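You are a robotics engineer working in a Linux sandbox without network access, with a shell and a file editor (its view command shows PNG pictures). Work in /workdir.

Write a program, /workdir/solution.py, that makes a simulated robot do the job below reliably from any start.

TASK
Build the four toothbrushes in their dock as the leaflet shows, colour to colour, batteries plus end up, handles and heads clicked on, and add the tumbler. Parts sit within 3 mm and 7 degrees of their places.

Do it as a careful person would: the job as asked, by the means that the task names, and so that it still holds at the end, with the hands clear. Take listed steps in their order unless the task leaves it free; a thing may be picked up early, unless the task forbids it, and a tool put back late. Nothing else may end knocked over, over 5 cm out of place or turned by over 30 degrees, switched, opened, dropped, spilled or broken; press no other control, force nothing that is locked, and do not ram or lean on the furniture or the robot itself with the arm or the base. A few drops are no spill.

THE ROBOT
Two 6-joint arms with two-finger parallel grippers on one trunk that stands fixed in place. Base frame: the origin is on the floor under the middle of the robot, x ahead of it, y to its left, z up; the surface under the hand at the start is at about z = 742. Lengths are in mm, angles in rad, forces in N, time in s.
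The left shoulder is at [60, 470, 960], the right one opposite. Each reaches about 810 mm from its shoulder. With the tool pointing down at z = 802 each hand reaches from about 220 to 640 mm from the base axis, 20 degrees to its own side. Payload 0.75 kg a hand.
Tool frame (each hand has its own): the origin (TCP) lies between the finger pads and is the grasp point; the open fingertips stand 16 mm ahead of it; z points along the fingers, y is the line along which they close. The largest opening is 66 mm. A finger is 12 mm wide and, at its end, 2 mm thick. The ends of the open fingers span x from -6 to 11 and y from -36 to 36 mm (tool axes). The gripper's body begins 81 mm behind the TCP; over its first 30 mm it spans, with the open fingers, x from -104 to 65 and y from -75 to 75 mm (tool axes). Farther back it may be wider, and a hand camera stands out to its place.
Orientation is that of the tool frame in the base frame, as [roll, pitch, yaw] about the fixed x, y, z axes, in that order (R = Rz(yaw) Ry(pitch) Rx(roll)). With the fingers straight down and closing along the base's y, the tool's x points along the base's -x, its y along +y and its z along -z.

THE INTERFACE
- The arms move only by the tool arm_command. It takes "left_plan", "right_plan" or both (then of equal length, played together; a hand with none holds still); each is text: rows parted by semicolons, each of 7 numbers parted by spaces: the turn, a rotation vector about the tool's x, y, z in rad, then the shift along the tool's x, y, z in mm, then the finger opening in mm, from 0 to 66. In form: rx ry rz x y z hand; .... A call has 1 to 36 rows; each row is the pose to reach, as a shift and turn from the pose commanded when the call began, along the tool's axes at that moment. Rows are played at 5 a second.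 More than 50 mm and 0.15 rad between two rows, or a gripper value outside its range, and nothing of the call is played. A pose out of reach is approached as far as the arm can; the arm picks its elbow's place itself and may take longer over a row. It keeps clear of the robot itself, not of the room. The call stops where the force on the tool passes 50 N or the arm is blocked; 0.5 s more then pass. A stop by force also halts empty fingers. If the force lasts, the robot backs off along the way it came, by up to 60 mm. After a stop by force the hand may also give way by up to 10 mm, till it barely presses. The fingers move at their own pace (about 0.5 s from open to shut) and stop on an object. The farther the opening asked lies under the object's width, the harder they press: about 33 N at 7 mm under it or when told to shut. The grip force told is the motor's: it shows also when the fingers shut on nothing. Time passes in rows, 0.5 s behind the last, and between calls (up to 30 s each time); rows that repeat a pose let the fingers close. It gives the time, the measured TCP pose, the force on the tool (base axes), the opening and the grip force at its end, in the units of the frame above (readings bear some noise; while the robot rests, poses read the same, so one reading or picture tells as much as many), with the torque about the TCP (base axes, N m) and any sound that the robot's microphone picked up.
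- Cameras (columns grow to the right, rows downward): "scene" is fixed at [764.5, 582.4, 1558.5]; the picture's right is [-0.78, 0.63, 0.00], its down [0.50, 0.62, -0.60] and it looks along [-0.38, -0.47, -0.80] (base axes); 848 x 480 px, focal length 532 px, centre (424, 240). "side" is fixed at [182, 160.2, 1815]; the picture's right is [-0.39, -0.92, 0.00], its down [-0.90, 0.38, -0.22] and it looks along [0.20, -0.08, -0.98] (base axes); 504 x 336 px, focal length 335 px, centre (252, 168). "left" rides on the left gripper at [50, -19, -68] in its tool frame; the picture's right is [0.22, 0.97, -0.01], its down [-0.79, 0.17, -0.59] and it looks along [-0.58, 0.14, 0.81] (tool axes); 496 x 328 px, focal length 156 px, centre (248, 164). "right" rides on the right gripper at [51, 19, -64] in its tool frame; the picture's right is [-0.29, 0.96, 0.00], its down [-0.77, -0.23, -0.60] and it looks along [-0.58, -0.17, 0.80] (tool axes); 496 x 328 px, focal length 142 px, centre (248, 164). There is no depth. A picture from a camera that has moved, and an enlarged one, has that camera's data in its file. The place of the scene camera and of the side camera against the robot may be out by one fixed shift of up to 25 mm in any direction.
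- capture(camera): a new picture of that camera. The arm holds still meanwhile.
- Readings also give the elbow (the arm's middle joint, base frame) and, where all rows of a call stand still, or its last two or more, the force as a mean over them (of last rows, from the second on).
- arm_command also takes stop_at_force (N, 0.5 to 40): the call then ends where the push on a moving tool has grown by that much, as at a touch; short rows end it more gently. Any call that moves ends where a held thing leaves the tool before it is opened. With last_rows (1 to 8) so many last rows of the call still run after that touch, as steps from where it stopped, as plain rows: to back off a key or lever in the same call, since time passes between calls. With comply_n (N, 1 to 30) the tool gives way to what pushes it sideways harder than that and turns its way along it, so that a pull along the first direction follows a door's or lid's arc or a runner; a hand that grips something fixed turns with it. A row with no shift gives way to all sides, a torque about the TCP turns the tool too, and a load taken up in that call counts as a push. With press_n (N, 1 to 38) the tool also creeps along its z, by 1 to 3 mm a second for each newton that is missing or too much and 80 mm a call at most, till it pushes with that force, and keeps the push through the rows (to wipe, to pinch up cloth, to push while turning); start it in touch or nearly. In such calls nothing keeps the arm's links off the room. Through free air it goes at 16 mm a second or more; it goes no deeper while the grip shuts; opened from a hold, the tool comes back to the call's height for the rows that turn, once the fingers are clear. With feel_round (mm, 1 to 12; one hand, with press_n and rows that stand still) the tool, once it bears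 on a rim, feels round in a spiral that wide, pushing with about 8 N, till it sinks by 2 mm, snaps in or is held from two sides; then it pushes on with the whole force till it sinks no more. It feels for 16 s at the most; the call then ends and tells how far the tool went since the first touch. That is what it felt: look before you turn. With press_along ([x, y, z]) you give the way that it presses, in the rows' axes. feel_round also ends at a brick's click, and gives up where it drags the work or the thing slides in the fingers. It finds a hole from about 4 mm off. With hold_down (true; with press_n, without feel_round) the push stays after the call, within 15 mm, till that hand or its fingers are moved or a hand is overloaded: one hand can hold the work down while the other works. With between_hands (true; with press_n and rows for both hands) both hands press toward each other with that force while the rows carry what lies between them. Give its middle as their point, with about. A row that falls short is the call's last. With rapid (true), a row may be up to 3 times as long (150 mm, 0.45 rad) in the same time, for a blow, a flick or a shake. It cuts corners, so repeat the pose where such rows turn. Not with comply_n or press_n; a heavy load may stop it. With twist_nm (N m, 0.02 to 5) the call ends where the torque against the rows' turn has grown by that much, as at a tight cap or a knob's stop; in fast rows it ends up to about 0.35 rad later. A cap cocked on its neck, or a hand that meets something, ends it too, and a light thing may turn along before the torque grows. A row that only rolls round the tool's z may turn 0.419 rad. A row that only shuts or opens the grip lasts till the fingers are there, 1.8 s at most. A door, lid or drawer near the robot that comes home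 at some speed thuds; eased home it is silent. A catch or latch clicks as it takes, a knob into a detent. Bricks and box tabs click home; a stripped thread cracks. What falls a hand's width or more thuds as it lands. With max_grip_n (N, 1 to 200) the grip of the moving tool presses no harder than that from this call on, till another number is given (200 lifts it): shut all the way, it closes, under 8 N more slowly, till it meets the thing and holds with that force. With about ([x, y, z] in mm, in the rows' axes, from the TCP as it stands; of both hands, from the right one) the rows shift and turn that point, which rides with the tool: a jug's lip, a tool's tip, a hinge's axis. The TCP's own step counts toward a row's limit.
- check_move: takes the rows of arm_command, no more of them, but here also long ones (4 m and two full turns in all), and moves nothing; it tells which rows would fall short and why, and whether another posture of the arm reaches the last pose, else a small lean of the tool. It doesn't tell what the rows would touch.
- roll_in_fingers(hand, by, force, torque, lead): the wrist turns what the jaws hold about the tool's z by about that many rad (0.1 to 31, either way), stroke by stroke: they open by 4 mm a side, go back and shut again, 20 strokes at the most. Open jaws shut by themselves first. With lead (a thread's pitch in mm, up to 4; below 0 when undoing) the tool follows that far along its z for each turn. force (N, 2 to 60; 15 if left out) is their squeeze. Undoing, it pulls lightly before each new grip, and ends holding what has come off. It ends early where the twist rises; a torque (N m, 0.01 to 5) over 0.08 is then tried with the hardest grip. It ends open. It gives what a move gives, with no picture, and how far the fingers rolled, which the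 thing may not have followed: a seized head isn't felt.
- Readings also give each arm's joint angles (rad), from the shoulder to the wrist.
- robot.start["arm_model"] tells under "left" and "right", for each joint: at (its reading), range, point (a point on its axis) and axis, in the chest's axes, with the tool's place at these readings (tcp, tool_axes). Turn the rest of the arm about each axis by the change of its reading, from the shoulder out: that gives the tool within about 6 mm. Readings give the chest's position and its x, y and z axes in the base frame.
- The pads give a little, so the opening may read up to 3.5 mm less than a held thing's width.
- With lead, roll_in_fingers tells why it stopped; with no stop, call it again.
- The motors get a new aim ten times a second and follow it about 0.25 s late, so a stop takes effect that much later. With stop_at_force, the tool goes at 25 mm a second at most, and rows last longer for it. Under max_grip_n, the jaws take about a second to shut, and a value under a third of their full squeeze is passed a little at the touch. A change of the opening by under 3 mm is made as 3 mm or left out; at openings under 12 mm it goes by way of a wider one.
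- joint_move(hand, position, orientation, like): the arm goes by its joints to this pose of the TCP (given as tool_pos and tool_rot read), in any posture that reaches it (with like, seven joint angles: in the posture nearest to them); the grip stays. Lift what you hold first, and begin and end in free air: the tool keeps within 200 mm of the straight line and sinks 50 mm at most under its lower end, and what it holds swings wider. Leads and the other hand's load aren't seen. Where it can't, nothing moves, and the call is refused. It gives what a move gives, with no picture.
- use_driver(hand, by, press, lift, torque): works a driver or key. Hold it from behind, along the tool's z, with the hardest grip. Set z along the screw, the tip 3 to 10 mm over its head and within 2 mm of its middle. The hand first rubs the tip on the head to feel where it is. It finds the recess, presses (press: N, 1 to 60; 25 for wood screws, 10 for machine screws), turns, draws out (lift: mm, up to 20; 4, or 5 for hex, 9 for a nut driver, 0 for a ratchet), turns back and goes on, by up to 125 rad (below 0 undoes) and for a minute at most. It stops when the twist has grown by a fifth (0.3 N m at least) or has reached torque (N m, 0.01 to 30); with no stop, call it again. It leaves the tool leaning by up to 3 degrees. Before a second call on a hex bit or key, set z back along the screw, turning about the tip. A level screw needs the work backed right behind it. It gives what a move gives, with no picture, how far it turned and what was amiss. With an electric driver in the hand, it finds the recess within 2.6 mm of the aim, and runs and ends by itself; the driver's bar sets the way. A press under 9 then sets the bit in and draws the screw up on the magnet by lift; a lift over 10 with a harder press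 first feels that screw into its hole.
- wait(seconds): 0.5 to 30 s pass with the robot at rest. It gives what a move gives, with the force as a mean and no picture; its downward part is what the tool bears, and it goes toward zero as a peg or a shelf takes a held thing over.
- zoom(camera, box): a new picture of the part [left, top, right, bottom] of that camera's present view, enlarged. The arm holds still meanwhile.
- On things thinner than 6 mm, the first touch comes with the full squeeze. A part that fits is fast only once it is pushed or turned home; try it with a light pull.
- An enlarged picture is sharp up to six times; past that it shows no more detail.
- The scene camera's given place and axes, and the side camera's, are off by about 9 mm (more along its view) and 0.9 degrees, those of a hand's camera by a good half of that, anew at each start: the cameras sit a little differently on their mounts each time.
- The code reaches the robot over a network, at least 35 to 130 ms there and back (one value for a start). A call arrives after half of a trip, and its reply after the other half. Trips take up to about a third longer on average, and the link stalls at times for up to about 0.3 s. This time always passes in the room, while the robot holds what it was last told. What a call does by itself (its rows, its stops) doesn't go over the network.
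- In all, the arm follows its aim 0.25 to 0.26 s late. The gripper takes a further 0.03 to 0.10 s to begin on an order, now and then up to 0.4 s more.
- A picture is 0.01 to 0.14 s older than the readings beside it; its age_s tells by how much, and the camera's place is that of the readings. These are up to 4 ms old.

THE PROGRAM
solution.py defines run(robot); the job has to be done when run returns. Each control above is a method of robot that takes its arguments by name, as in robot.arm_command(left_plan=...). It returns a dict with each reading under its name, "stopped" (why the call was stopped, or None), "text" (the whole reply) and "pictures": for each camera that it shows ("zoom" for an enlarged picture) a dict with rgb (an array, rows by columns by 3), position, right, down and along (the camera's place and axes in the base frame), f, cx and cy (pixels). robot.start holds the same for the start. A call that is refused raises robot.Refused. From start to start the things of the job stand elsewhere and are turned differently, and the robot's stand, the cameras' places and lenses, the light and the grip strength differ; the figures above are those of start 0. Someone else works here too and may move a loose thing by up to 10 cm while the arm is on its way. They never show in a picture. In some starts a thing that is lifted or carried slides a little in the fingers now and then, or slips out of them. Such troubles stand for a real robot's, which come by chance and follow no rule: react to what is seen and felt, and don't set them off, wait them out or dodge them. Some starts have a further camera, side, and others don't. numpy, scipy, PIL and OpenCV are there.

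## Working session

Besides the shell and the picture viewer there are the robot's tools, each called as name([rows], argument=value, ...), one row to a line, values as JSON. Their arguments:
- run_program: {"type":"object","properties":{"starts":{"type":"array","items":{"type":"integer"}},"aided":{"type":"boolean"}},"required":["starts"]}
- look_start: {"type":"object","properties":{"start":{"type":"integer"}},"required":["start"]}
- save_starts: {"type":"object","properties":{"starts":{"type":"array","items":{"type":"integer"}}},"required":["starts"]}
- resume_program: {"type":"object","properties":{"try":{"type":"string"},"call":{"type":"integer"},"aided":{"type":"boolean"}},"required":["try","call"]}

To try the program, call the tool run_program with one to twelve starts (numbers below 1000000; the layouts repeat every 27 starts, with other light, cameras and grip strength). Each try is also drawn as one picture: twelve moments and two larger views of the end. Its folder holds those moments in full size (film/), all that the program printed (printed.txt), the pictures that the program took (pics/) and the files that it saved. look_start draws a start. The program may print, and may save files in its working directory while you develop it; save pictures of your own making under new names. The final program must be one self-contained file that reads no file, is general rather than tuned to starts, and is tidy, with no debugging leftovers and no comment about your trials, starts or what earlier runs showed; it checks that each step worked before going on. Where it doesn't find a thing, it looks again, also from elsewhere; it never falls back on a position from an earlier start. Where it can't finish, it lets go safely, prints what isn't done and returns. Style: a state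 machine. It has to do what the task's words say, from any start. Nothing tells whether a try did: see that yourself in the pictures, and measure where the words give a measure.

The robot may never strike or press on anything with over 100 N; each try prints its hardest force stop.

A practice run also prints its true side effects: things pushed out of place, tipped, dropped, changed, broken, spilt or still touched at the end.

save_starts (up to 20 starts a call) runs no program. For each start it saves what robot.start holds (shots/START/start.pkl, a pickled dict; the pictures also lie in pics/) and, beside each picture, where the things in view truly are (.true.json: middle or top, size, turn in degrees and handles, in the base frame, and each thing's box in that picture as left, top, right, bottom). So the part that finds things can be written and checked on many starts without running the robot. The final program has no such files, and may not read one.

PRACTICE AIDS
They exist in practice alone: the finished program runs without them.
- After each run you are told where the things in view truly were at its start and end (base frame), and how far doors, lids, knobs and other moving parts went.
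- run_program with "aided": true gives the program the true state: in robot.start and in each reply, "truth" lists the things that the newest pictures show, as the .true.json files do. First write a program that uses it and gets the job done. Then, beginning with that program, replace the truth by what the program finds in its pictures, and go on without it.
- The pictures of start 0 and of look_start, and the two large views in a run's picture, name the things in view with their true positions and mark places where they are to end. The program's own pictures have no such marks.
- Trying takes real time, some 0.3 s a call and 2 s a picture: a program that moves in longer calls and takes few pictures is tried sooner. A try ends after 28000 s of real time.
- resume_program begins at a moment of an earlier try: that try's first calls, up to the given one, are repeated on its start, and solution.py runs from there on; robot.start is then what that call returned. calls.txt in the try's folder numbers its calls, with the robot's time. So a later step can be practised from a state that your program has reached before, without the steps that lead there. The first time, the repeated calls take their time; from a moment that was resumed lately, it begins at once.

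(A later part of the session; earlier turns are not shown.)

```bash
cd /workdir && cat src/e_room.py src/g_plan.py
```

```text
from d_arm import *  # DEV


# ----------------------------------------------------------------------------
# What stands where, and how a hand gets about without touching it
# ----------------------------------------------------------------------------

# The hand behind the fingers, as boxes in the tool's frame: rail, wrist, camera and motor.
HAND = [((-20, -76, -108), (20, 76, -80)), ((-40, -42, -200), (40, 42, -100)),
        ((40, -33, -100), (68, 33, -62)), ((-112, -24, -137), (-20, 24, -90))]
HAND_POINTS = np.array([(x, y, z) for low, high in HAND for x in np.linspace(low[0], high[0], 3)
                        for y in np.linspace(low[1], high[1], 3) for z in (low[2], high[2])])
PARKED = np.array([0.0, -0.3, 1.7, 0.0, 1.7, 0.0])
FAR = 3000.0
PLATFORM = (-FAR, -FAR, -FAR), (167.0, FAR, 832.0)  # what the robot's arms stand on
SHUNNED = (-FAR, -FAR, -FAR), (178.0, FAR, 840.0)  # the space that the robot keeps around it
# Walls may stand close by: the hands stay within these bounds, or near where a part was seen.
FENCE, LEEWAY = ((-140.0, -595.0), (715.0, 640.0)), 200.0
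CELL = 8.0
CELLS = np.stack(np.meshgrid(np.arange(160, 801, CELL), np.arange(-680, 681, CELL), indexing="ij"), -1)
CLUTTER = 33.0  # the height allowed for holders and racks on the table
TABLE_SPREAD = np.array([0.08, 0.16, 0.5])  # of the table's colour features within one view


def hand_distance(points, opening):
    """Distance of points, given in the tool's frame, from the hand."""
    sections = np.array(FINGER[::-1])
    back, front, inner, outer = (np.interp(points[..., 2], sections[:, 0], sections[:, k])
                                 for k in range(1, 5))
    folded = np.stack([points[..., 0], np.abs(points[..., 1]) - opening / 2, points[..., 2]], -1)
    distance = box_distance(folded, np.stack([back, inner, np.full_like(back, -81)], -1),
                            np.stack([front, outer, np.full_like(back, FINGER[0][0])], -1))
    for box in HAND:
        distance = np.minimum(distance, box_distance(points, *box))
    return distance


def awkwardness(arm, q):
    """A cost for postures near the joints' limits, at full stretch or with a straight wrist."""
    stretch = q[..., 2] + arm.offsets[2] - arm.kin.crank
    slack = arm.kin.slack(q)
    cost = (3 * np.maximum(0.35 - slack, 0) + 3 * np.maximum(0.65 - q[..., 4], 0)
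            + 3 * np.maximum(0.6 - stretch, 0) + 0.1 * q[..., 3] ** 2 + 0.02 * q[..., 5] ** 2)
    fine = (slack > 0.06) & (stretch > 0.22) & (q[..., 4] > 0.25) & (q[..., 4] < 2.0)
    return np.where(fine, cost, np.inf)


def raised(T, by):
    """A tool pose moved up, but not along the line on which the fingers close."""
    return shifted(T, by * unit(UP - T[..., :3, 1] * T[..., 2:3, 1]))


def off_platform(arm, q, opening):
    """How far the robot, by its own reckoning, is from shying at its platform."""
    tool, _, joints = arm.kin.frames(q)
    points = apply(tool, np.vstack([HAND_POINTS] + [finger_corners(opening, s) for s in (-1, 1)]))
    return np.minimum(box_distance(points, *SHUNNED).min(1), box_distance(joints[:, 3], *SHUNNED) - 50)


def paced(arm, corners, step=42.0, turn=0.125):
    """Joint angles row by row through the given postures, with a gentle start and end."""
    dense = np.vstack([np.linspace(a, b, 20) for a, b in zip(corners, corners[1:])])
    T = arm.kin.forward(dense)
    moves = twist_between(T[:-1], T[1:])
    rows = np.max([np.linalg.norm(moves[:, :3], axis=1) / step,
                   np.linalg.norm(moves[:, 3:], axis=1) / turn,
                   np.abs(np.diff(dense, axis=0)).max(1) / (1.6 * turn)], 0)
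    along = np.r_[0, np.cumsum(rows + 1e-9)]
    marks = [0.0]
    while marks[-1] < along[-1]:
        marks.append(marks[-1] + min(1.0, 0.3 + 0.8 * marks[-1], 0.04 + 0.5 * (along[-1] - marks[-1])))
    return np.array([np.interp(marks[1:], along, joint) for joint in dense.T]).T


def commonest(samples, spread):
    """The middle of the densest cluster of samples."""
    near = (np.abs(samples[::len(samples) // 150, None] - samples) < spread).all(-1)
    return np.median(samples[near[near.sum(1).argmax()]], axis=0)


class Room:
    """The table and the things on it."""

    def __init__(self, arms):
        self.arms = arms
        self.working = arms[0]
        self.table = 742.0
        self.dock = None
        self.parts = []
        self.leaflet = None  # its pose (x along it, z up its face) and its low and high corner
        self.finds = [(400.0, 0.0)]  # where parts were seen
        self.uneven = [(FAR, FAR)]  # where a part rested higher than the table
        self.searching = True  # while parts may stand anywhere, the hands keep high
        self.bare = np.zeros(CELLS.shape[:2], bool)
        self.clutter = np.zeros(CELLS.shape[:2], bool)
        self.to_clutter = np.full(CELLS.shape[:2], FAR)
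        self.random = np.random.default_rng(0)

    def missing(self):
        return [part for part in self.parts if part.T is None and all(arm.held is not part for arm in self.arms)]

    def others(self, *but):
        """The solids of everything known, but for some things."""
        things = [self.dock] + [part for part in self.parts if part.T is not None]
        solids = [solid for thing in things if thing not in but for solid in placed(thing.model, thing.T)]
        return solids + [solid for arm in self.arms if arm.held and arm.held not in but
                         for solid in placed(arm.held.model, arm.tool @ arm.grip)]

    def assembly(self, *but):
        """The dock with the parts in it as one model, and the solids of all else."""
        inside = [part for part in self.parts if part.in_dock and part.T is not None and part not in but]
        model = [solid for part in inside for solid in placed(part.model, inverse(self.dock.T) @ part.T)]
        return self.dock.model + model, self.others(self.dock, *inside)

    def move_dock(self, T):
        """The dock stands there now, with all that is in it."""
        T = pose(axis_rot(2, heading_of(T)), [*T[:2, 3], self.table])
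        for part in self.parts:
            if part.in_dock and part.T is not None:
                part.T = T @ inverse(self.dock.T) @ part.T
        self.dock.T = T

    def behind_leaflet(self, eye, points, depth=12.0):
        """Whether the leaflet hides each of these points."""
        if not self.leaflet:
            return np.zeros(np.shape(points)[:-1], bool)
        line = apply(inverse(self.leaflet[0]), np.linspace(eye + 0 * points, points, 12))
        return box_distance(line, *self.leaflet[1:]).min(0) < -depth

    def to_things(self, spots, *but):
        """The distance, seen from above, from spots on the table to the nearest known thing."""
        spheres, half = self.spheres(but), np.array(PLATE) * self.dock.scale / 2
        to_spheres = np.linalg.norm(spots[:, None, :2] - spheres[:, :2], axis=2) - spheres[:, 3]
        return np.minimum(to_spheres.min(1), box_distance(apply(inverse(self.dock.T), spots), -half, half))

    def overlap(self, part, T):
        """How deep a part at that pose would reach into the dock or another part."""
        own, spheres, half = part.spheres(T), self.spheres([part]), np.array(PLATE) * (0.5, 0.5, 1) * self.dock.scale
        to_spheres = (np.linalg.norm(own[:, None, :3] - spheres[:, :3], axis=2) - spheres[:, 3]).min(1)
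        to_plate = box_distance(apply(inverse(self.dock.T), own[:, :3]), -half, half)
        return (own[:, 3] - np.minimum(to_spheres + 2, to_plate)).max()

    def map_table(self, view):
        """Note where a wide view shows bare table, and where something unknown stands on it."""
        spots = np.dstack([CELLS, np.full(CELLS.shape[:2], self.table)])
        seen = (unit(view.eye - spots)[..., 2] > 0.5) & (spots[..., 0] > PLATFORM[1][0] + 26)
        seen &= ~self.behind_leaflet(view.eye, spots, 0.0)
        plain, clear, usual = [], [], None
        for points in (spots, spots + 20 * UP):
            pixels = view.project(points)
            shown = seen & view.shows(pixels)
            shown[shown] = np.isinf(cast(view.eye, unit(points[shown] - view.eye), self.others())[0])
            if shown.sum() < 600:
                return
            features = np.dstack(colour_features(view.colours(pixels)))
            usual = commonest(features[shown], TABLE_SPREAD) if usual is None else usual
            plain.append(shown & (np.abs(features - usual) < TABLE_SPREAD).all(-1))
            clear.append(shown)
        self.bare = np.where(clear[0], plain[0], self.bare)
        self.clutter = (self.clutter | clear[0] & clear[1]) & ~plain[0] & ~plain[1]
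        self.clutter[self.clutter] = self.to_things(spots[self.clutter]) > 6
        solid = ndimage.binary_opening(self.clutter, np.ones((2, 2)))
        self.to_clutter = CELL * ndimage.distance_transform_edt(~solid) if solid.any() else self.to_clutter

    def boxes(self, arm):
        boxes = [(np.eye(4), *PLATFORM)]
        if self.searching:
            boxes.append((np.eye(4), (-FAR, -FAR, -FAR), (FAR, FAR, self.table + 90)))
        for other in self.arms:
            boxes.append((pose(p=other.kin.shoulder), (-FAR, -80, -FAR), (70, 80, 40)))
            if other is not arm:
                boxes.append((other.tool_at(PARKED), (-115, -80, -240), (70, 80, 20)))
        if self.leaflet:
            boxes.append(self.leaflet)
        elif self.searching:
            boxes.append((pose(axis_rot(1, 0.38), [520, 0, self.table]), (0, -FAR, 0), (FAR, FAR, 320)))
        if self.dock:
            half = np.array(PLATE) * (0.5, 0.5, 1) * self.dock.scale
            boxes.append((self.dock.T, -half, half))
        return boxes

    def spheres(self, but):
        spheres = [np.zeros((0, 4))]
        spheres += [part.spheres(part.T) for part in self.parts if part.T is not None and part not in but]
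        if self.dock and self.dock not in but:
            sockets = np.array([(x, 0, 20) for x in SEATS[:4]]) * self.dock.scale
            spheres.append(np.c_[apply(self.dock.T, sockets), np.full(4, 22 * self.dock.scale)])
        if self.leaflet:
            T, low, high = self.leaflet
            rim = [(x, 0, z) for x in (low[0], high[0]) for z in np.linspace(0, high[2], 12)]
            rim += [(x, 0, high[2]) for x in np.linspace(low[0], high[0], 16)]
            spheres.append(np.c_[apply(T, rim), np.full(len(rim), 4.0)])
        return np.vstack(spheres)

    def clearance(self, arm, q, opening, but=(), working=False):
        """For each posture the least distance between the arm and anything else.

        At work, its load is left out and the fingertips may come close to the table.
        """
        tool, _, joints = arm.kin.frames(q + arm.offsets)
        tool = arm.base @ tool @ arm.tip
        forearm = apply(arm.base, joints[:, 3:4] + np.array([[0.0], [0.2], [0.4]]) * (
            joints[:, 2:3] - joints[:, 3:4]))
        load = arm.held.spheres(arm.grip) if arm.held and not working else np.zeros((0, 4))
        balls = np.concatenate([forearm, apply(tool, load[:, :3])], 1)
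        radii = np.r_[[40.0] * 3, load[:, 3]]
        fingers = np.vstack([finger_corners(opening, sign) for sign in (-1, 1)])
        points = np.concatenate([balls, apply(tool, np.vstack([HAND_POINTS, fingers]))], 1)
        sizes = np.r_[radii, np.zeros(len(HAND_POINTS) + len(fingers))]
        height = points[..., 2] - self.table - sizes
        aside = ndimage.map_coordinates(self.to_clutter, ((points[..., :2] - CELLS[0, 0]) / CELL).T,
                                        order=1, mode="nearest").T - CELL / 2 - sizes
        to_clutter = np.maximum(aside, height - CLUTTER)
        if working:
            height[:, -len(fingers):] *= 5
            to_clutter[:, -len(fingers):] = np.maximum(to_clutter[:, -len(fingers):], 1.1)
        to_fence = np.maximum(-box_distance(points[..., :2], *FENCE),
                              LEEWAY - KDTree(self.finds).query(points[..., :2])[0]) - sizes
        least = np.minimum(np.min([height, to_clutter, to_fence], (0, 2)), off_platform(arm, q, opening) + 4)
        for T, low, high in self.boxes(arm):
            least = np.minimum(least, (box_distance(apply(inverse(T), points), low, high) - sizes).min(1))
        spheres = self.spheres(but)
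        spheres = spheres[box_distance(spheres[:, :3], points.min((0, 1)), points.max((0, 1))) < 80]
        if len(spheres):
            to_hand = hand_distance(apply(inverse(tool), spheres[:, :3]), opening)
            to_balls = np.linalg.norm(balls[:, :, None] - spheres[:, :3], axis=-1) - radii[:, None]
            least = np.minimum(least, (np.minimum(to_hand, to_balls.min(1)) - spheres[:, 3]).min(1))
        return least

    def travel(self, arm, goal):
        """Take an arm to a posture, over whatever is in the way."""
        best, best_margin = None, -np.inf
        for attempt in range(120):
            corners = np.array([arm.q, goal])
            if attempt:
                vias = corners + min(attempt / 25, 1.0) * self.random.uniform(
                    (-0.1, -0.8, -0.3, -0.2, -0.3, -0.2), (0.1, 0.0, 0.6, 0.2, 0.5, 0.2), (2, 6))
                vias = np.clip(vias, arm.kin.low + 0.06, arm.kin.high - 0.06)
                vias[:, 2] = np.maximum(vias[:, 2], corners[:, 2].min())
                vias[:, 4] = np.clip(vias[:, 4], 0.3, 1.95)
                corners = np.array([arm.q, *vias, goal])
            path = np.vstack([arm.q, paced(arm, corners, 20.0)])
            free = self.clearance(arm, path, arm.gap)
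            way = np.r_[0, np.cumsum(np.abs(np.diff(path, axis=0)) @ (500, 500, 350, 150, 200, 80))]
            needed = np.minimum(np.minimum(free[0] + 0.06 * way, free[-1] + 0.06 * (way[-1] - way)), 28)
            margin = (free - needed).min()
            if margin > best_margin:
                best, best_margin = corners, margin
                touches = free.min() < min(free[0] - 1, free[-1] - 1, 8)
            if best_margin > -3 and not touches:
                break
        if touches:
            raise Setback(f"the {arm.side} arm finds no free way")
        arm.in_step &= arm.moves < 8
        arm.follow(paced(arm, best))

    def back_off(self, arm):
        """Lift a hand until it is clear of everything."""
        for _ in range(4):
            if self.clearance(arm, arm.q[None], arm.gap)[0] < 15:
                arm.glide(raised(arm.tool, 25), free=False)

    def park(self, arm):
        if np.abs(arm.q - PARKED).max() > 0.1:
            self.travel(arm, PARKED)

    def engage(self, arm):
        """Only one arm works at a time."""
        for other in self.arms:
            if other is not arm:
                self.park(other)
        self.working = arm

    def in_the_way(self, eyes, target, margin, but):
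        """A cost, up to 3, for things that stand within a margin of each line of sight to a point."""
        spheres = self.spheres(but)
        offset = target - spheres[:, :3]
        before = unit(target - eyes) @ offset.T
        aside = np.sqrt(np.maximum((offset ** 2).sum(1) - before ** 2, 0)) - spheres[:, 3]
        in_front = (before > 5) & (before < np.linalg.norm(target - eyes, axis=1, keepdims=True))
        return np.clip((margin - aside) / 8, 0, 3).max(1, where=in_front, initial=0)

    def viewpoints(self, arm, target, distance, elevation, bearing=(-np.pi, np.pi), but=()):
        """Postures that show a point past the fingertips, each with a cost.

        Distance, elevation (degrees) and bearing of the line of sight are given as ranges.
        """
        distance, elevation, bearing, roll = (
            self.random.uniform(*span, 900)
            for span in (distance, np.radians(elevation), bearing, (-np.pi, np.pi)))
        R = axis_rot(2, bearing) @ axis_rot(1, np.pi / 2 + elevation) @ axis_rot(2, roll)
        eyes = target - distance[:, None] * R[:, :, 2]
        q = arm.joints_for(pose(R @ axis_rot(0, -0.5), eyes) @ inverse(arm.mount))
        cost = awkwardness(arm, q) + self.in_the_way(eyes, target, 20.0, but)
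        usable = np.flatnonzero(np.isfinite(cost))[:250]
        if len(usable):
            usable = usable[self.clearance(arm, q[usable], arm.gap) > 22]
        return q[usable], cost[usable]

    def view_from(self, arm, target, *ranges, **options):
        """Go to the nearest good viewpoint; tells whether there was one."""
        self.engage(arm)
        q, cost = self.viewpoints(arm, np.asarray(target, float), *ranges, **options)
        if len(q):
            self.travel(arm, q[np.argmin(cost + 0.4 * np.linalg.norm(q - arm.q, axis=1))])
        return len(q) > 0

    def views_around(self, arm, target, distance, elevation, but):
        """Go to up to three viewpoints on different sides of a point, one after the other."""
        bearing = (-np.pi, np.pi)
        for _ in range(3):
            if (self.view_from(arm, target, distance, elevation, bearing, but)
                    or self.view_from(arm, target, (distance[0], 360), (25, 75), but=but)):
                yield
                sight = target - apply(arm.tool, arm.mount[:3, 3])
                bearing = math.atan2(sight[1], sight[0]) + np.array([0.8, 2 * np.pi - 0.8])

    def nearest_arm(self, point):
        return min(self.arms, key=lambda arm: np.linalg.norm(arm.kin.shoulder - point))
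from f_find import *  # DEV


# ----------------------------------------------------------------------------
# Choosing a hand, a grip and, where no grip suits both ends, a stop on the way
# ----------------------------------------------------------------------------

# A family of grips: the height on the part down to which the fingertips go, how far they reach
# past its axis, its width there, how much wider the fingers open, a cost, the angles between
# the fingers and its axis, the range of |sin| of the angle between its y and the tool's, and
# the tool's axis about which it is tilted (about x, it is held by its ends).
Family = namedtuple("Family", "lowest past width play cost tilts sines about", defaults=[(0.0, 1.0), 1])
STEEP = (0, 12, 24, 36, 48, 56, 64, -15, -30, -48, -58)
SQUARE = (45, 60, 75, 90, 105, 120, 132, 140, -40, -48, -60, -75, -90, -112)
FLAT = (45, 52, 60, 68, 76)
GRIPS = {
    "barrel": [Family(22.5, 9.0, 26.7, 13, 0.0, STEEP), Family(20.0, 5.0, 26.7, 8, 2.0, STEEP + SQUARE),
               Family(17.5, 3.0, 45.0, 10, 3.0, (90, -90), about=0)],
    "battery": [Family(38.5, 7.0, 14.4, 13, 0.0, STEEP), Family(34.0, 4.0, 14.4, 9, 2.0, STEEP + SQUARE),
                Family(37.5, 2.0, 14.4, 9, 2.5, (44, 52, 60, 68, -58)),
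                Family(20.5, 2.5, 51.5, 10, 3.0, (90, -90), about=0)],
    "handle": [Family(36.0, 8.0, 26.5, 13, 0.0, (0, 15, 30, -20) + FLAT + SQUARE[3:]),
               Family(36.0, 4.5, 26.5, 7, 1.5, FLAT + SQUARE[3:]),
               Family(16.0, 6.0, 27.0, 9, 2.0, SQUARE), Family(56.0, 6.0, 25.0, 9, 2.0, SQUARE),
               Family(84.0, 5.0, 6.1, 9, 4.0, (75, 90, 108, -70, -90, -112))],
    "head": [Family(58.5, 8.0, 15.4, 13, 0.0, STEEP, (0.0, 0.14)),
             Family(8.0, 5.0, 14.0, 16, 6.0, STEEP + SQUARE[2:], (0.7, 1.0)),
             Family(36.0, 3.0, 10.0, 20, 4.0, (52, 60, 68, 76, 90, -60, -90))],
    "tumbler": [Family(56.0, 12.0, 54.5, 12, 0.0, STEEP), Family(40.0, 8.0, 52.0, 12, 2.0, STEEP + SQUARE)],
}
SPINS = np.arange(24) * np.pi / 12
END_ON = -0.56  # held at this angle, a part shows only its end to the camera
STOP_COST = 4.0

Grip = namedtuple("Grip", "pose width opening rise")  # the pose is the part's, in the tool's frame
Leg = namedtuple("Leg", "arm grip stop")  # one carry; without a stop it ends in the dock


def grips_of(part, family):
    tilt = np.radians(family.tilts)
    height = family.lowest * part.scale + family.past * np.abs(np.cos(tilt)) + 5 * np.abs(np.sin(tilt))
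    R = axis_rot(family.about, np.pi + tilt)
    poses = pose(R, (PAD_MIDDLE, 0, FINGER[0][0] - family.past) - height[:, None] * R[:, :, 2])
    width = family.width * part.scale
    rise = max(part.depth + 28, part.bulk[-1, 2:].sum() - family.lowest * part.scale + 20)
    return [Grip(T, width, min(width + family.play, 66.0), rise) for T in poses]


def reach_costs(room, arm, part, T, grips, spins):
    """What it costs to come down on a part at T, for each grip and each spin about its axis."""
    tools = T @ pose(axis_rot(2, spins)) @ inverse(np.array([grip.pose for grip in grips]))[:, None]
    tools, (_, _, opening, rise) = tools.reshape(-1, 4, 4), grips[0]
    costs = np.full(len(tools), np.inf)
    usable = np.flatnonzero((np.abs(tools[:, 2, 1]) < 0.8) & (tools[:, 2, 2] < -0.2))
    q = np.array([arm.joints_for(raised(tools[usable], share * rise)) for share in (0, 0.25, 0.55, 1)])
    cost = awkwardness(arm, q).max(0) + 4 * np.abs(tools[usable, 2, 1])
    fine = np.isfinite(cost) & (np.abs(q[-1] - q[0]).max(1) < 0.8)
    usable, q, cost = usable[fine], q[:, fine], cost[fine]
    if len(usable):
        but = [part]
        if np.linalg.norm(T[:3, 3] - (room.dock.T @ part.home)[:3, 3]) < 12:
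            but += [room.dock] + [other for other in room.parts if other.in_dock and other.seat == part.seat]
            if part.kind in CLICKING:
                cost += 3 * (off_platform(arm, q[0] + HARDEST_PUSH * arm.give(q[0]), opening) < 0)
        cost += 2 * room.in_the_way((tools[usable] @ arm.mount)[:, :3, 3], apply(T, part.mark / 2), 3.0, but)
        free = room.clearance(arm, q.reshape(-1, 6), opening, but, working=True).reshape(4, -1).min(0)
        costs[usable] = cost + np.where(free > 1, 14 / (np.clip(free, 1, 25) + 1), np.inf)
    return costs.reshape(len(grips), -1)


def spins_at(T):
    """Spins to try; for a lying part, one of them has the fingers close level."""
    return SPINS + (math.atan2(T[2, 1], T[2, 0]) if T[2, 2] < 0.9 else 0.0)


def grip_costs(room, part, T, spins):
    """The cost of holding a part at T, by arm, grip and spin."""
    tables = []
    for family in GRIPS[part.kind]:
        grips, sines = grips_of(part, family), np.abs(np.sin(spins))
        tilts = np.radians(family.tilts)
        own = family.cost + 0.4 * (tilts - (0.9 if part.kind == "handle" else 0.3)) ** 2
        own += (1 if part.kind == "tumbler" else 6) * (np.abs(tilts - END_ON) < 0.4)
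        own = np.where((sines >= family.sines[0]) & (sines <= family.sines[1]), own[:, None] / 2, np.inf)
        tables.append([reach_costs(room, arm, part, T, grips, spins) + own for arm in room.arms])
    return np.concatenate(tables, axis=1)


def stops_for(room, part, lying, roll=0.0):
    """Poses on bare table in which the part could be set down, to be taken anew."""
    free = CELL * ndimage.distance_transform_edt(ndimage.uniform_filter(1.0 * room.bare, 3) > 0.7)
    within = (CELLS[..., 0] > 270) & (CELLS[..., 0] < 600) & (np.abs(CELLS[..., 1]) < 450)
    spots = np.c_[CELLS[within], np.full(within.sum(), room.table)]
    free = np.min([free[within] + 8, room.to_things(spots, part), KDTree(room.uneven).query(spots[:, :2])[0] - 30], 0)
    headings = SPINS[::3] if lying or part.kind == "head" else (0.0,)
    stops = []
    while free.max() > (60 if lying else 25 + part.bulk[:, 3].max()) and len(stops) < 8 + 6 * len(headings):
        spot = spots[np.argmax(np.minimum(free, 75) - np.abs(spots[:, 1]) / 25)]
        free[np.linalg.norm(spots - spot, axis=1) < 90] = 0
        stops += [shifted(part.resting(lying, heading, 0.0, roll), spot) for heading in headings]
    return stops


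def any_spin(part, costs):
    """All parts but the heads are round and may end with any spin."""
    return costs if part.kind == "head" else np.broadcast_to(costs.min(-1, keepdims=True), costs.shape)


def plan_leg(room, part):
    """The first carry on the cheapest way of a part to its place; grips that failed cost more."""
    grips = [grip for family in GRIPS[part.kind] for grip in grips_of(part, family)]
    spins = spins_at(part.T)
    taking = grip_costs(room, part, part.T, spins)
    turns = (part.T @ pose(axis_rot(2, spins)) @ inverse(np.array([grip.pose for grip in grips]))[:, None])[..., :3, :3]
    for failed in part.failed_turns:
        taking += 3 * np.exp(2 * ((turns * failed).sum((-2, -1)) - 3))
    seating = any_spin(part, grip_costs(room, part, room.dock.T @ part.home, spins))
    stops, onward = [], seating[None]
    if (taking + seating).min() > 2 * STOP_COST and not part.in_dock:
        stops = stops_for(room, part, False)
        if part.T[2, 2] < 0.9:
            stops += stops_for(room, part, True, np.pi - spins[0])
    if stops:
        at_stops = np.array([grip_costs(room, part, T, spins) for T in stops])
        for _ in range(3):
            from_stops = (at_stops + onward.min(0)).min((1, 2, 3), keepdims=True)
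            onward = np.concatenate([seating[None], any_spin(part, at_stops) + from_stops + STOP_COST])
    total = taking + onward
    if not np.isfinite(total.min()):
        part.setbacks += 1
        raise Setback(f"no hand can bring the {part} to its place")
    end, side, k, spin = np.unravel_index(total.argmin(), total.shape)
    trace("plan", part, "end", end and ("up" if stops[end - 1][2, 2] > 0.9 else "lying"), "side", side, "grip", [(i, t) for i, f in enumerate(GRIPS[part.kind]) for t in f.tilts][k], "lateral", turns[k, spin, 2, 1], "cost", total.min(), taking[side, k, spin], "direct", (taking + seating).min())  # DEV
    grip = grips[k]._replace(pose=grips[k].pose @ pose(axis_rot(2, -spins[spin])))
    return Leg(room.arms[side], grip, ([None] + stops)[end])


def plan_set_aside(room, leg):
    """The carry of a held part to the easiest stop."""
    arm, part = leg.arm, leg.arm.held
    stops = stops_for(room, part, False) + stops_for(room, part, True)
    grips = [leg.grip._replace(pose=arm.grip)]
    costs = np.array([reach_costs(room, arm, part, T, grips, SPINS)[0] + (T[2, 2] < 0.9) + room.random.random()
                      for T in stops])
    if not np.isfinite(costs.min(initial=np.inf)):
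        raise Setback(f"there is no room to set the {part} down")
    k, spin = np.unravel_index(costs.argmin(), costs.shape)
    return leg._replace(stop=stops[k] @ pose(axis_rot(2, SPINS[spin])))
```

```bash
cd /workdir && cat src/f_find.py
```

```text
from e_room import *  # DEV


# ----------------------------------------------------------------------------
# Finding things: the dock, the arms' errors, the leaflet and the loose parts
# ----------------------------------------------------------------------------

TILE = 160.0  # the table is searched in squares of this size
SURE = 0.66
WOOD = 0.52  # wood looks at most this orange
TURNS = np.arange(8) * np.pi / 4


def patches(view, distance, materials):
    """Patches of colour in a view as (strength, material, pixel), the strongest first."""
    size = max(3.5 * view.f / distance, 1.0)
    tints = np.array([cv2.GaussianBlur(affinity(view.rgb, m), (0, 0), size / 3) for m in range(YELLOW + 1)])
    found = []
    for material in materials:
        if material == BLACK:
            amount = -0.5 * colour_features(view.rgb)[2] - 0.5 * tints[:YELLOW].max(0)
        else:
            amount = np.maximum(tints[material], 0) * (tints[material] >= tints[:YELLOW].max(0))
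        amount = np.where(view.free > 0, amount, np.median(amount[view.free > 0]))
        width = size * (3 if material == TEAL else 1)
        around = cv2.blur(amount, (int(20 * width) | 1,) * 2)
        smooth = cv2.GaussianBlur(amount, (0, 0), width)
        peaks = smooth == ndimage.maximum_filter(smooth, int(6 * width) | 1)
        peaks &= smooth > around + {ORANGE: 0.13, BLACK: 0.2}.get(material, 0.05)
        if material == ORANGE:
            peaks &= amount > WOOD
        for v, u in np.argwhere(peaks & (view.free > 0)):
            first = np.maximum((v - int(8 * width), u - int(8 * width)), 0)
            window = smooth[first[0]:v + int(8 * width), first[1]:u + int(8 * width)]
            regions = ndimage.label(window > 0.7 * smooth[v, u] + 0.3 * around[v, u])[0]
            middle = first + np.argwhere(regions == regions[v - first[0], u - first[1]]).mean(0)
            found.append((float(smooth[v, u] - around[v, u]), material, middle[::-1]))
    return sorted(found, key=lambda patch: -patch[0])


def spot_dock(view, table):
    """The dock, from four patches of different colours in an even row; None if there is none."""
    found = patches(view, (view.eye[2] - table) * 1.1, range(4))
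    if len(found) < 4:
        return None
    colours = np.array([material for _, material, _ in found])
    points = view.at_height([pixel for _, _, pixel in found], table + 28)
    rows = []
    for i, j in np.argwhere(colours[:, None] < colours):
        length = np.linalg.norm(points[j] - points[i])
        if 120 < length < 205 and max(points[i, 0], points[j, 0]) < 720:
            inner = [c for c in range(4) if c not in colours[[i, j]]]
            for order in (inner, inner[::-1]):
                miss = max(np.linalg.norm(points[colours == c] - points[i] - (points[j] - points[i]) * k / 3,
                                          axis=1).min(initial=FAR) for k, c in zip((1, 2), order))
                rows.append((miss, i, j, (colours[i], *order, colours[j])))
    best, best_share = None, 0.62
    for miss, i, j, order in sorted(row for row in rows if row[0] < 30)[:6]:
        for first, last, way in ((i, j, 1), (j, i, -1)):
            along = unit(points[last] - points[first])
            middle = (points[first] + points[last]) / 2 + 32 * along - 28 * UP
            dock = Dock(order[::way], 0.97, pose(axis_rot(2, math.atan2(along[1], along[0])), middle))
            for _ in range(2):
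                fit = Fit([view], dock.model, dock.T, spread(0.1 * view.depth(middle), 5), search=20)
                dock.T = fit.T
            if fit.share > best_share and fit.count > 60:
                ratio = (view.eye[2] - table) / (view.eye[2] - fit.T[2, 3])
                best, best_share = Dock(dock.colours, dock.scale * ratio, pose(
                    axis_rot(2, heading_of(fit.T)), view.eye + ratio * (fit.T[:3, 3] - view.eye))), fit.share
    return best


class Calibration:
    """Works out the arms' errors, their cameras' colour casts and the dock's pose and size."""

    ARM_SPREAD = np.array([0.03] * 3 + [0.06] * 3 + [8, 8, 8, 0.008, 0.008, 0.001] + [1] * 3 + [0.007] * 3)
    SPREAD = np.r_[ARM_SPREAD, ARM_SPREAD, 60, 60, 30, 0.3, 0.2]

    def __init__(self, room):
        self.room, self.first = room, room.dock
        self.sightings = {arm: [] for arm in room.arms}
        self.x = np.zeros(len(self.SPREAD))
        self.right_way_round = 0  # how many more edges speak for the dock than for its reverse

    def sight(self, arm):
        """Look at the dock from where the hand is; tells whether it was seen well."""
        dock, rough = self.room.dock, len(self.sightings[arm]) < 3
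        view = arm.look(dock.corners(), 45 if rough else 15)
        eye = apply(inverse(dock.T), view.eye)
        fit = Fit([view], dock.model, dock.T, spread(20, 5, about=eye), search=50 if rough else 20)
        for _ in range(2):
            fit = Fit([view], dock.model, fit.T, spread(20, 5, about=eye))
        rival = Dock(dock.colours, dock.scale, fit.T).reversed()
        self.right_way_round += fit.count - Fit([view], rival.model, rival.T, spread(2, 0.5)).count
        trace("sight", fit.share, fit.count, self.right_way_round)  # DEV
        if fit.share < 0.66 or fit.count < 120:
            return False
        plate = np.array([(x, y, PLATE[2]) for x in range(-140, 141, 10) for y in (-35, 35)]) * dock.scale
        pixels = view.project(apply(fit.T, plate))
        rgb = view.colours(pixels[view.shows(pixels)][None])[0] + 1.0
        arm.balance = arm.balance * (PLATE_GREY / np.median(rgb / rgb[:, 1:2], axis=0)) ** 0.3
        noise = 4 * np.linalg.inv(fit.information) + np.linalg.inv(spread(0.4, 0.1, about=eye))
        self.sightings[arm].append((arm.q, inverse(view.T) @ fit.T, dock.scale,
                                    np.linalg.cholesky(np.linalg.inv(noise)).T))
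        self.x = least_squares(self.misses, self.x, loss="soft_l1", f_scale=2.0, max_nfev=8).x
        self.room.dock = Dock(dock.colours, *self.assume(self.x))
        self.room.table = self.room.dock.T[2, 3]
        return True

    def assume(self, x):
        values = x * self.SPREAD
        for arm, errors in zip(self.room.arms, values[:36].reshape(2, 18)):
            arm.set_errors(errors)
        return (self.first.scale * math.exp(values[40]),
                shifted(self.first.T, values[36:39]) @ pose(axis_rot(2, values[39])))

    def misses(self, x):
        scale, T = self.assume(x)
        misses = [x]
        for arm, sightings in self.sightings.items():
            if sightings:
                q, seen, assumed, weight = (np.array(column) for column in zip(*sightings))
                seen[:, :3, 3] *= scale / assumed[:, None]
                miss = twist_between(seen, inverse(arm.tool_at(q) @ arm.mount) @ T)
                misses.append((weight @ miss[..., None]).ravel())
        return np.concatenate(misses)

    def measure(self, arm, wanted=9):
        """View the dock from postures that differ as much as they can."""
        room = self.room
        room.engage(arm)
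        tried = [arm.q]
        while len(self.sightings[arm]) < wanted and len(tried) <= 2 * wanted:
            q, cost = room.viewpoints(arm, room.dock.T[:3, 3], (190, 330), (42, 90), but=[room.dock])
            if not len(q):
                break
            apart = np.linalg.norm((q[:, None] - tried) * (2, 3, 2, 1, 1.5, 0.5), axis=2).min(1)
            tried.append(q[np.argmax(apart - 0.5 * cost - 0.3 * np.linalg.norm(q - arm.q, axis=1))])
            room.travel(arm, tried[-1])
            self.sight(arm)
        return len(self.sightings[arm]) >= wanted - 3


def stereo_points(first, second):
    """Points in space, from corners that can be followed from one view into another."""
    a, b = (np.clip(view.rgb.mean(2) * 110 / view.rgb.mean(), 0, 255).astype(np.uint8)
            for view in (first, second))
    corners = cv2.goodFeaturesToTrack(a, 700, 0.02, 5, mask=cv2.erode(first.free, np.ones((13, 13))))
    if corners is None:
        return np.zeros((0, 3))
    corners = corners[:, 0]
    u = first.rays(corners)
    guess = second.project(first.eye + 420 * u).astype(np.float32)
    moved, followed, error = cv2.calcOpticalFlowPyrLK(a, b, corners, guess, winSize=(13, 13), maxLevel=2,
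                                                      flags=cv2.OPTFLOW_USE_INITIAL_FLOW)
    v, baseline = second.rays(moved), second.eye - first.eye
    normal = np.cross(u, v)
    distance = (np.cross(baseline, v) * normal).sum(1) / np.maximum((normal ** 2).sum(1), 1e-12)
    good = (followed[:, 0] > 0) & (error[:, 0] < 12) & second.shows(moved) & (distance > 100)
    return (first.eye + distance[:, None] * u)[good & (np.abs(unit(normal) @ baseline) < 2.5)]


def fit_leaflet(points, table, random):
    """The leaflet as a box behind the leaning plane that most of the points lie in."""
    points = points[(points[:, 2] > table + 15) & (points[:, 2] < table + 330) & (points[:, 0] < 1100)]
    if len(points) < 40:
        return None
    trios = points[random.integers(len(points), size=(600, 3))]
    normals = unit(np.cross(trios[:, 1] - trios[:, 0], trios[:, 2] - trios[:, 0]))
    within = np.abs(normals @ points.T - (normals * trios[:, 0]).sum(1)[:, None]) < 7
    within &= ((np.abs(normals[:, 2]) > 0.2) & (np.abs(normals[:, 2]) < 0.85))[:, None]
    face = points[within[within.sum(1).argmax()]]
    face = face[(np.linalg.norm(face[:, None] - face, axis=2) < 45).sum(1) > 5]
    if len(face) < 40:
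        return None
    middle = face.mean(0)
    behind = np.linalg.svd(face - middle, full_matrices=False)[2][2]
    behind *= -np.sign(behind[2])
    along = unit(np.cross(behind, UP))
    upward = np.cross(along, behind)
    T = pose(np.c_[along, behind, upward], middle - upward * (middle[2] - table) / upward[2])
    local = apply(inverse(T), face)
    return T, (local[:, 0].min() - 22, -4, -100), (local[:, 0].max() + 22, 200, local[:, 2].max() + 25)


def find_leaflet(room):
    points = [np.zeros((0, 3))]
    for arm in sorted(room.arms, key=lambda arm: -np.abs(arm.q - PARKED).max()):
        target = np.array([720, 0.3 * arm.kin.shoulder[1] + 50, room.table + 110])
        if room.view_from(arm, target, (380, 450), (25, 40), (-0.4, 0.4)):
            region = target + box_corners((0, -330, -130), (0, 330, 190))
            first = arm.look(region)
            arm.glide(shifted(arm.tool, (0, 0.1 * arm.kin.shoulder[1], 0)), 12.0)
            points.append(stereo_points(first, arm.look(region)))
    room.leaflet = fit_leaflet(np.vstack(points), room.table, room.random)


def likeness(fit, model, others):
    """The least share of any of a fitted model's materials that looks as it should."""
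    view = fit.edges[0].view
    outline = view.project(apply(fit.T, fit.edges[0].points))
    pixels = np.stack(np.meshgrid(*np.linspace(outline.min(0), outline.max(0), 26).T), -1).reshape(-1, 2)
    pixels = pixels[view.shows(pixels)]
    if not len(pixels):
        return 0.0
    _, material, shade, index = cast(view.eye, view.rays(pixels), placed(model, fit.T) + others)
    rgb = view.colours(pixels[None])[0]
    a, b, light = colour_features(rgb)
    light -= np.median(colour_features(view.rgb[::4, ::4][view.free[::4, ::4] > 0])[2])
    tints = np.array([affinity(rgb, m) for m in range(YELLOW + 1)])
    right = {m: (tints[m] > 0.14) & (tints[m] > 0.75 * tints[:YELLOW].max(0)) for m in range(YELLOW + 1)}
    right[ORANGE] &= tints[ORANGE] > WOOD
    right[WHITE] = (np.hypot(a, b) < 0.25) & (light > -0.6)
    right[BLACK] = (np.hypot(a, b) < 0.15 - 0.5 * light) & (light < -0.4)
    own = (index >= 0) & (index < len(model)) & ((shade >= 0) | (material == TEAL))
    shares = [right[m][own & (material == m)].mean() for m in right if (own & (material == m)).sum() >= 8]
    return float(min(shares, default=0.0))


def resting_prior(part, T, shift, turn):
    """A loose part may be anywhere near, but it keeps its height and its tilt."""
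    up = T[2, :3]
    across = unit(np.cross(up, (1, 0, 0) if up[2] > 0.9 else UP))
    roll, tilt = (0.7, 0.7) if up[2] > 0.9 else (20, 3) if part.kind == "head" else (2, 2)
    return spread((shift, shift, 2.0), (roll, tilt, turn), np.c_[np.cross(across, up), across, up], part.mark)


def grounded(room, part, T, eye):
    """A part's pose, brought nearer along the line of sight if it would reach into the table."""
    mark = apply(T, part.mark)
    lowest = T[2, 3] if T[2, 2] > 0.9 else mark[2] - LYING[part.kind][0] * part.scale
    return shifted(T, (eye - mark) * max(room.table - lowest, 0.0) / (eye - mark)[2])


def certainty(room, fit, part, least):
    """How surely a fit has found a loose part, from 0 to 1; it should rest on at least so many edges."""
    if fit.count < least / 2 or room.overlap(part, fit.T) > 8:
        return 0.0
    return fit.share * min(1.0, likeness(fit, part.model, room.others(part)) / 0.55, fit.count / least)


def recognise(room, view, pixel, part, lying, floor):
    """How surely a patch in a view is this part, and the pose that it would have."""
    guesses = []
    for heading in np.linspace(0, 2 * np.pi, 36 if lying else 12 if part.kind == "head" else 1, False):
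        for roll in (0, 1.57, 3.14, 4.71) if lying and part.kind == "head" else (0,):
            T = part.resting(lying, heading, room.table + floor * part.scale, roll)
            guesses.append(shifted(T, view.at_height(pixel, apply(T, part.mark)[2]) * (1, 1, 0)))

    def promise(T):
        edges = Edges(view, part.model, T, spacing=5.0)
        return edges.best_shift(T, 6 * edges.pixels_per_mm)[1] if len(edges.points) > 10 else 0.0

    others = room.others(part)
    fits = [Fit([view], part.model, T, resting_prior(part, T, 12, 20), others, 8 + part.bulk[0, 3] / 2)
            for T in sorted(guesses, key=promise)[-3:]]
    return max(((certainty(room, fit, part, 22), fit.T) for fit in fits), key=lambda result: result[0])


def look_closely(room, arm, part, T, prior=None, known=False):
    """Fit a part in an enlarged view: how surely it is there (None if hidden), and its pose.

    Of a part whose pose is known well, a piece of its outline will do.
    """
    middles = part.spheres(T)[:, :3]
    view, others = arm.look(middles, part.bulk[:, 3].max() + 16), room.others(part)
    shown = view.shows(view.project(middles)) & (
        cast(view.eye, unit(middles - view.eye), others)[0] > np.linalg.norm(middles - view.eye, axis=1) - 30)
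    if (shown.mean() < (0.25 if known else 0.7) or (part.kind == "head" and not shown[-1])
            or len(Edges(view, part.model, T, others).points) < 30):
        trace("  hidden", part, shown * 1)  # DEV
        return None, T
    guesses = [T @ pose(axis_rot(2, turn)) for turn in (TURNS if part.kind == "head" else (0.0,))]
    if T[2, 2] < 0.9 and not known:
        middle = apply(T, part.model[0][0].middle) * (1, 1, 0)
        guesses.append(pose(axis_rot(2, np.pi), 2 * middle) @ T)
    fits = [Fit([view], part.model, G, resting_prior(part, G, 6, 20) if prior is None else prior, others, 12)
            for G in guesses]
    fit = max(fits, key=lambda fit: fit.share + 0.08 * (known and fit is fits[0]))
    trace("  close", part, fit.share, fit.count, certainty(room, fit, part, 55), fit.T[:3, 3] - T[:3, 3], np.degrees(heading_of(fit.T)))  # DEV
    return fit.share if known else certainty(room, fit, part, 55), grounded(room, part, fit.T, view.eye)


def see_dock(room, arm, *but):
    """The dock's pose as seen from where the hand is; None if it is not near where it was."""
    model, others = room.assembly(*but)
    view = arm.look(np.vstack([room.dock.corners(), room.dock.corners() + 60 * UP]), 15)
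    fit = Fit([view], model, room.dock.T, spread((6, 6, 1.5), (0.3, 0.3, 3)), others, 15)
    trace("  see dock", fit.share, fit.count, twist_between(room.dock.T, fit.T) * [1, 1, 1, 57, 57, 57])  # DEV
    if fit.share < 0.55 or fit.count < 40:
        return None
    room.move_dock(fit.T)
    return fit.T


def find_dock_again(room, arm):
    """Look for the dock, with what is in it, within a hand's width of where it was."""
    for _ in room.views_around(arm, room.dock.T[:3, 3], (260, 340), (45, 70), [room.dock]):
        if see_dock(room, arm) is not None:
            return
        model, others = room.assembly()
        view = arm.look(room.dock.corners(), 110)
        guesses = [room.dock.T @ pose(axis_rot(2, turn), (x, y, 0))
                   for x in (-70, 0, 70) for y in (-70, 0, 70) for turn in (-0.4, -0.2, 0, 0.2, 0.4)]
        prior = spread((40, 40, 1.5), (0.3, 0.3, 10))
        fits = [Fit([view], model, T, prior, others, 45) for T in guesses]
        fit = Fit([view], model, max(fits, key=lambda fit: fit.count).T, prior, others, 15)
        if fit.share > 0.6 and fit.count > 80:
            room.move_dock(fit.T)
            return
    raise Setback("the dock is not to be found")


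def offset_from_home(room, arm, part):
    """The pose of a part as seen from its place in the dock; None if it does not show there."""
    seen = see_dock(room, arm, part)
    if seen is None:
        return None
    guess = seen @ part.home @ pose(axis_rot(2, heading_of(inverse(room.dock.T) @ part.T)))
    sure, T = look_closely(room, arm, part, guess, spread((1.2, 1.2, 5), (1.5, 1.5, 20)), known=True)
    if (sure or 0.0) < 0.6:
        return None
    part.T = room.dock.T @ inverse(seen) @ T
    trace("  offset", part, twist_between(seen @ part.home, T) * [1, 1, 1, 57, 57, 57], part.clicked, true_offset(room, part))  # DEV
    return inverse(seen @ part.home) @ T


def attitudes(part, fallen):
    """The ways in which a part may rest: whether it lies, and the height of what it rests on."""
    usual = part.kind == "handle", RACK_TOP if part.kind == "head" else 0.0
    return sorted({usual, (False, 0.0), (True, 0.0), (True, 14.5)}) if fallen else [usual]


def explained(room, view, spot, colour):
    """Whether a patch of colour lies off the table or belongs to a known thing."""
    if spot[0] < PLATFORM[1][0] or room.behind_leaflet(view.eye, spot):
        return True
    fan = spot + 7 * np.array([(0, 0), (1, 0), (-1, 0), (0, 1), (0, -1)]) @ view.T[:3, :2].T
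    material = cast(view.eye, unit(fan - view.eye), room.others())[1]
    return (material == colour).any() or (colour == BLACK and material[0] not in (GREY, UNKNOWN))


def scan(room, arm, centre, fallen):
    """Look for the missing parts around a point of the table; returns spots that need a better view."""
    view = arm.look(centre + box_corners((-TILE, -TILE, 0), (TILE, TILE, 100)) * 0.55)
    colours = sorted({part.colour for part in room.missing()})
    doubtful = []
    for _, colour, pixel in patches(view, np.linalg.norm(centre - view.eye), colours):
        spot = view.at_height(pixel, room.table + 20)
        wanted = {part.kind: part for part in sorted(room.missing(), key=lambda part: -part.away_from(spot))
                  if part.colour == colour}
        if not wanted or np.abs(spot - centre).max() > 0.8 * TILE or explained(room, view, spot, colour):
            continue
        results = [(*recognise(room, view, pixel, part, *attitude), part)
                   for part in wanted.values() for attitude in attitudes(part, fallen)]
        trace("scan", colour, spot.round(), [(p.kind, round(c, 2)) for c, _, p in results])  # DEV
        results = [(*look_closely(room, arm, part, T), part)
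                   for sure, T, part in sorted(results, key=lambda result: -result[0])[:3] if sure > 0.4]
        sure, T, part = max(results, key=lambda result: result[0] or 0.0, default=(0.0, None, None))
        if (sure or 0.0) > SURE:
            part.T = T
            part.last_seen = part.middle()
            room.finds.append(part.last_seen[:2])
            if T[2, 2] > 0.9 and T[2, 3] > room.table + 6:
                room.uneven.append(T[:2, 3])
        elif any(sure is None or sure > 0.45 for sure, _, _ in results):
            doubtful.append(spot - 20 * UP)
    return doubtful


def check_neighbours(room, arm, part):
    """Bring what is known of the parts and the table around a part up to date."""
    for other in room.parts:
        if other is not part and other.T is not None and not other.in_dock:
            spot = other.middle()
            if np.linalg.norm(spot - part.middle()) < 110:
                sure, T = look_closely(room, arm, other, other.T, known=True)
                if sure is not None and sure < 0.35:
                    other.T = None
                    scan(room, arm, np.r_[spot[:2], room.table], True)
                elif sure is not None and sure > 0.8:
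                    other.T = T
    room.map_table(arm.look())


def survey(room, near, wanted=None):
    """Go over the table piece by piece, from several sides, for one part or for all."""
    tiles = np.array([(x, y, room.table) for x in 265 + TILE * np.arange(4) for y in TILE * np.arange(-3.5, 4)])
    tiles = np.vstack([np.r_[near[:2], room.table], tiles])
    if room.leaflet:
        tiles = tiles[box_distance(apply(inverse(room.leaflet[0]), tiles), *room.leaflet[1:]) > -45]
    area = tiles[:, None] + [(x, y, 20) for x in TILE * np.linspace(-0.45, 0.45, 4)
                             for y in TILE * np.linspace(-0.45, 0.45, 4)]
    looks, bearings = np.zeros(len(tiles)), np.zeros(len(tiles))
    checked = [np.full(3, FAR)]

    def unfinished():
        return wanted.T is None if wanted else room.missing()

    room.searching = True
    while looks.min() < 3 and unfinished():
        distance = np.linalg.norm(tiles[:, :2] - near[:2], axis=1)
        k = np.argmin(np.where(looks < 3, distance + looks * (250 if wanted else FAR), np.inf))
        arm, least = room.nearest_arm(tiles[k]), looks[k]
        aside = 0.9 * (least > 0)
        looks[k] += 1
        if not room.view_from(arm, tiles[k], (220, 340), (36, 52) if least else (45, 62),
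                              (bearings[k] + aside, bearings[k] + 2 * np.pi - aside)):
            continue
        wide = arm.look()
        sight = tiles - wide.eye
        good = ((wide.shows(wide.project(area)).mean(1) > 0.9) & (np.linalg.norm(sight, axis=1) < 440)
                & (np.abs(unit(sight)[:, 2] + 0.76) < 0.19) & (looks <= least))
        looks += good
        doubtful = []
        for j in [k, *np.flatnonzero(good)]:
            bearings[j] = math.atan2(sight[j, 1], sight[j, 0])
            if unfinished():
                doubtful += scan(room, arm, tiles[j], bool(wanted) or least > 1)
        room.map_table(wide)
        for spot in doubtful:
            if unfinished() and np.linalg.norm(checked - spot, axis=1).min() > 40 and room.to_things(spot[None]) > 0:
                checked.append(spot)
                if room.view_from(arm, spot, (190, 300), (45, 62)):
                    scan(room, arm, spot, bool(wanted) or least > 1)
        if not wanted:
            lacking = {part.kind for part in room.missing()}
            fellows = [part.T[:3, 3] for part in room.parts if part.kind in lacking and part.T is not None]
            near = np.mean(fellows, 0) if fellows and looks.min() > 0 else tiles[k]
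    room.searching = False
```

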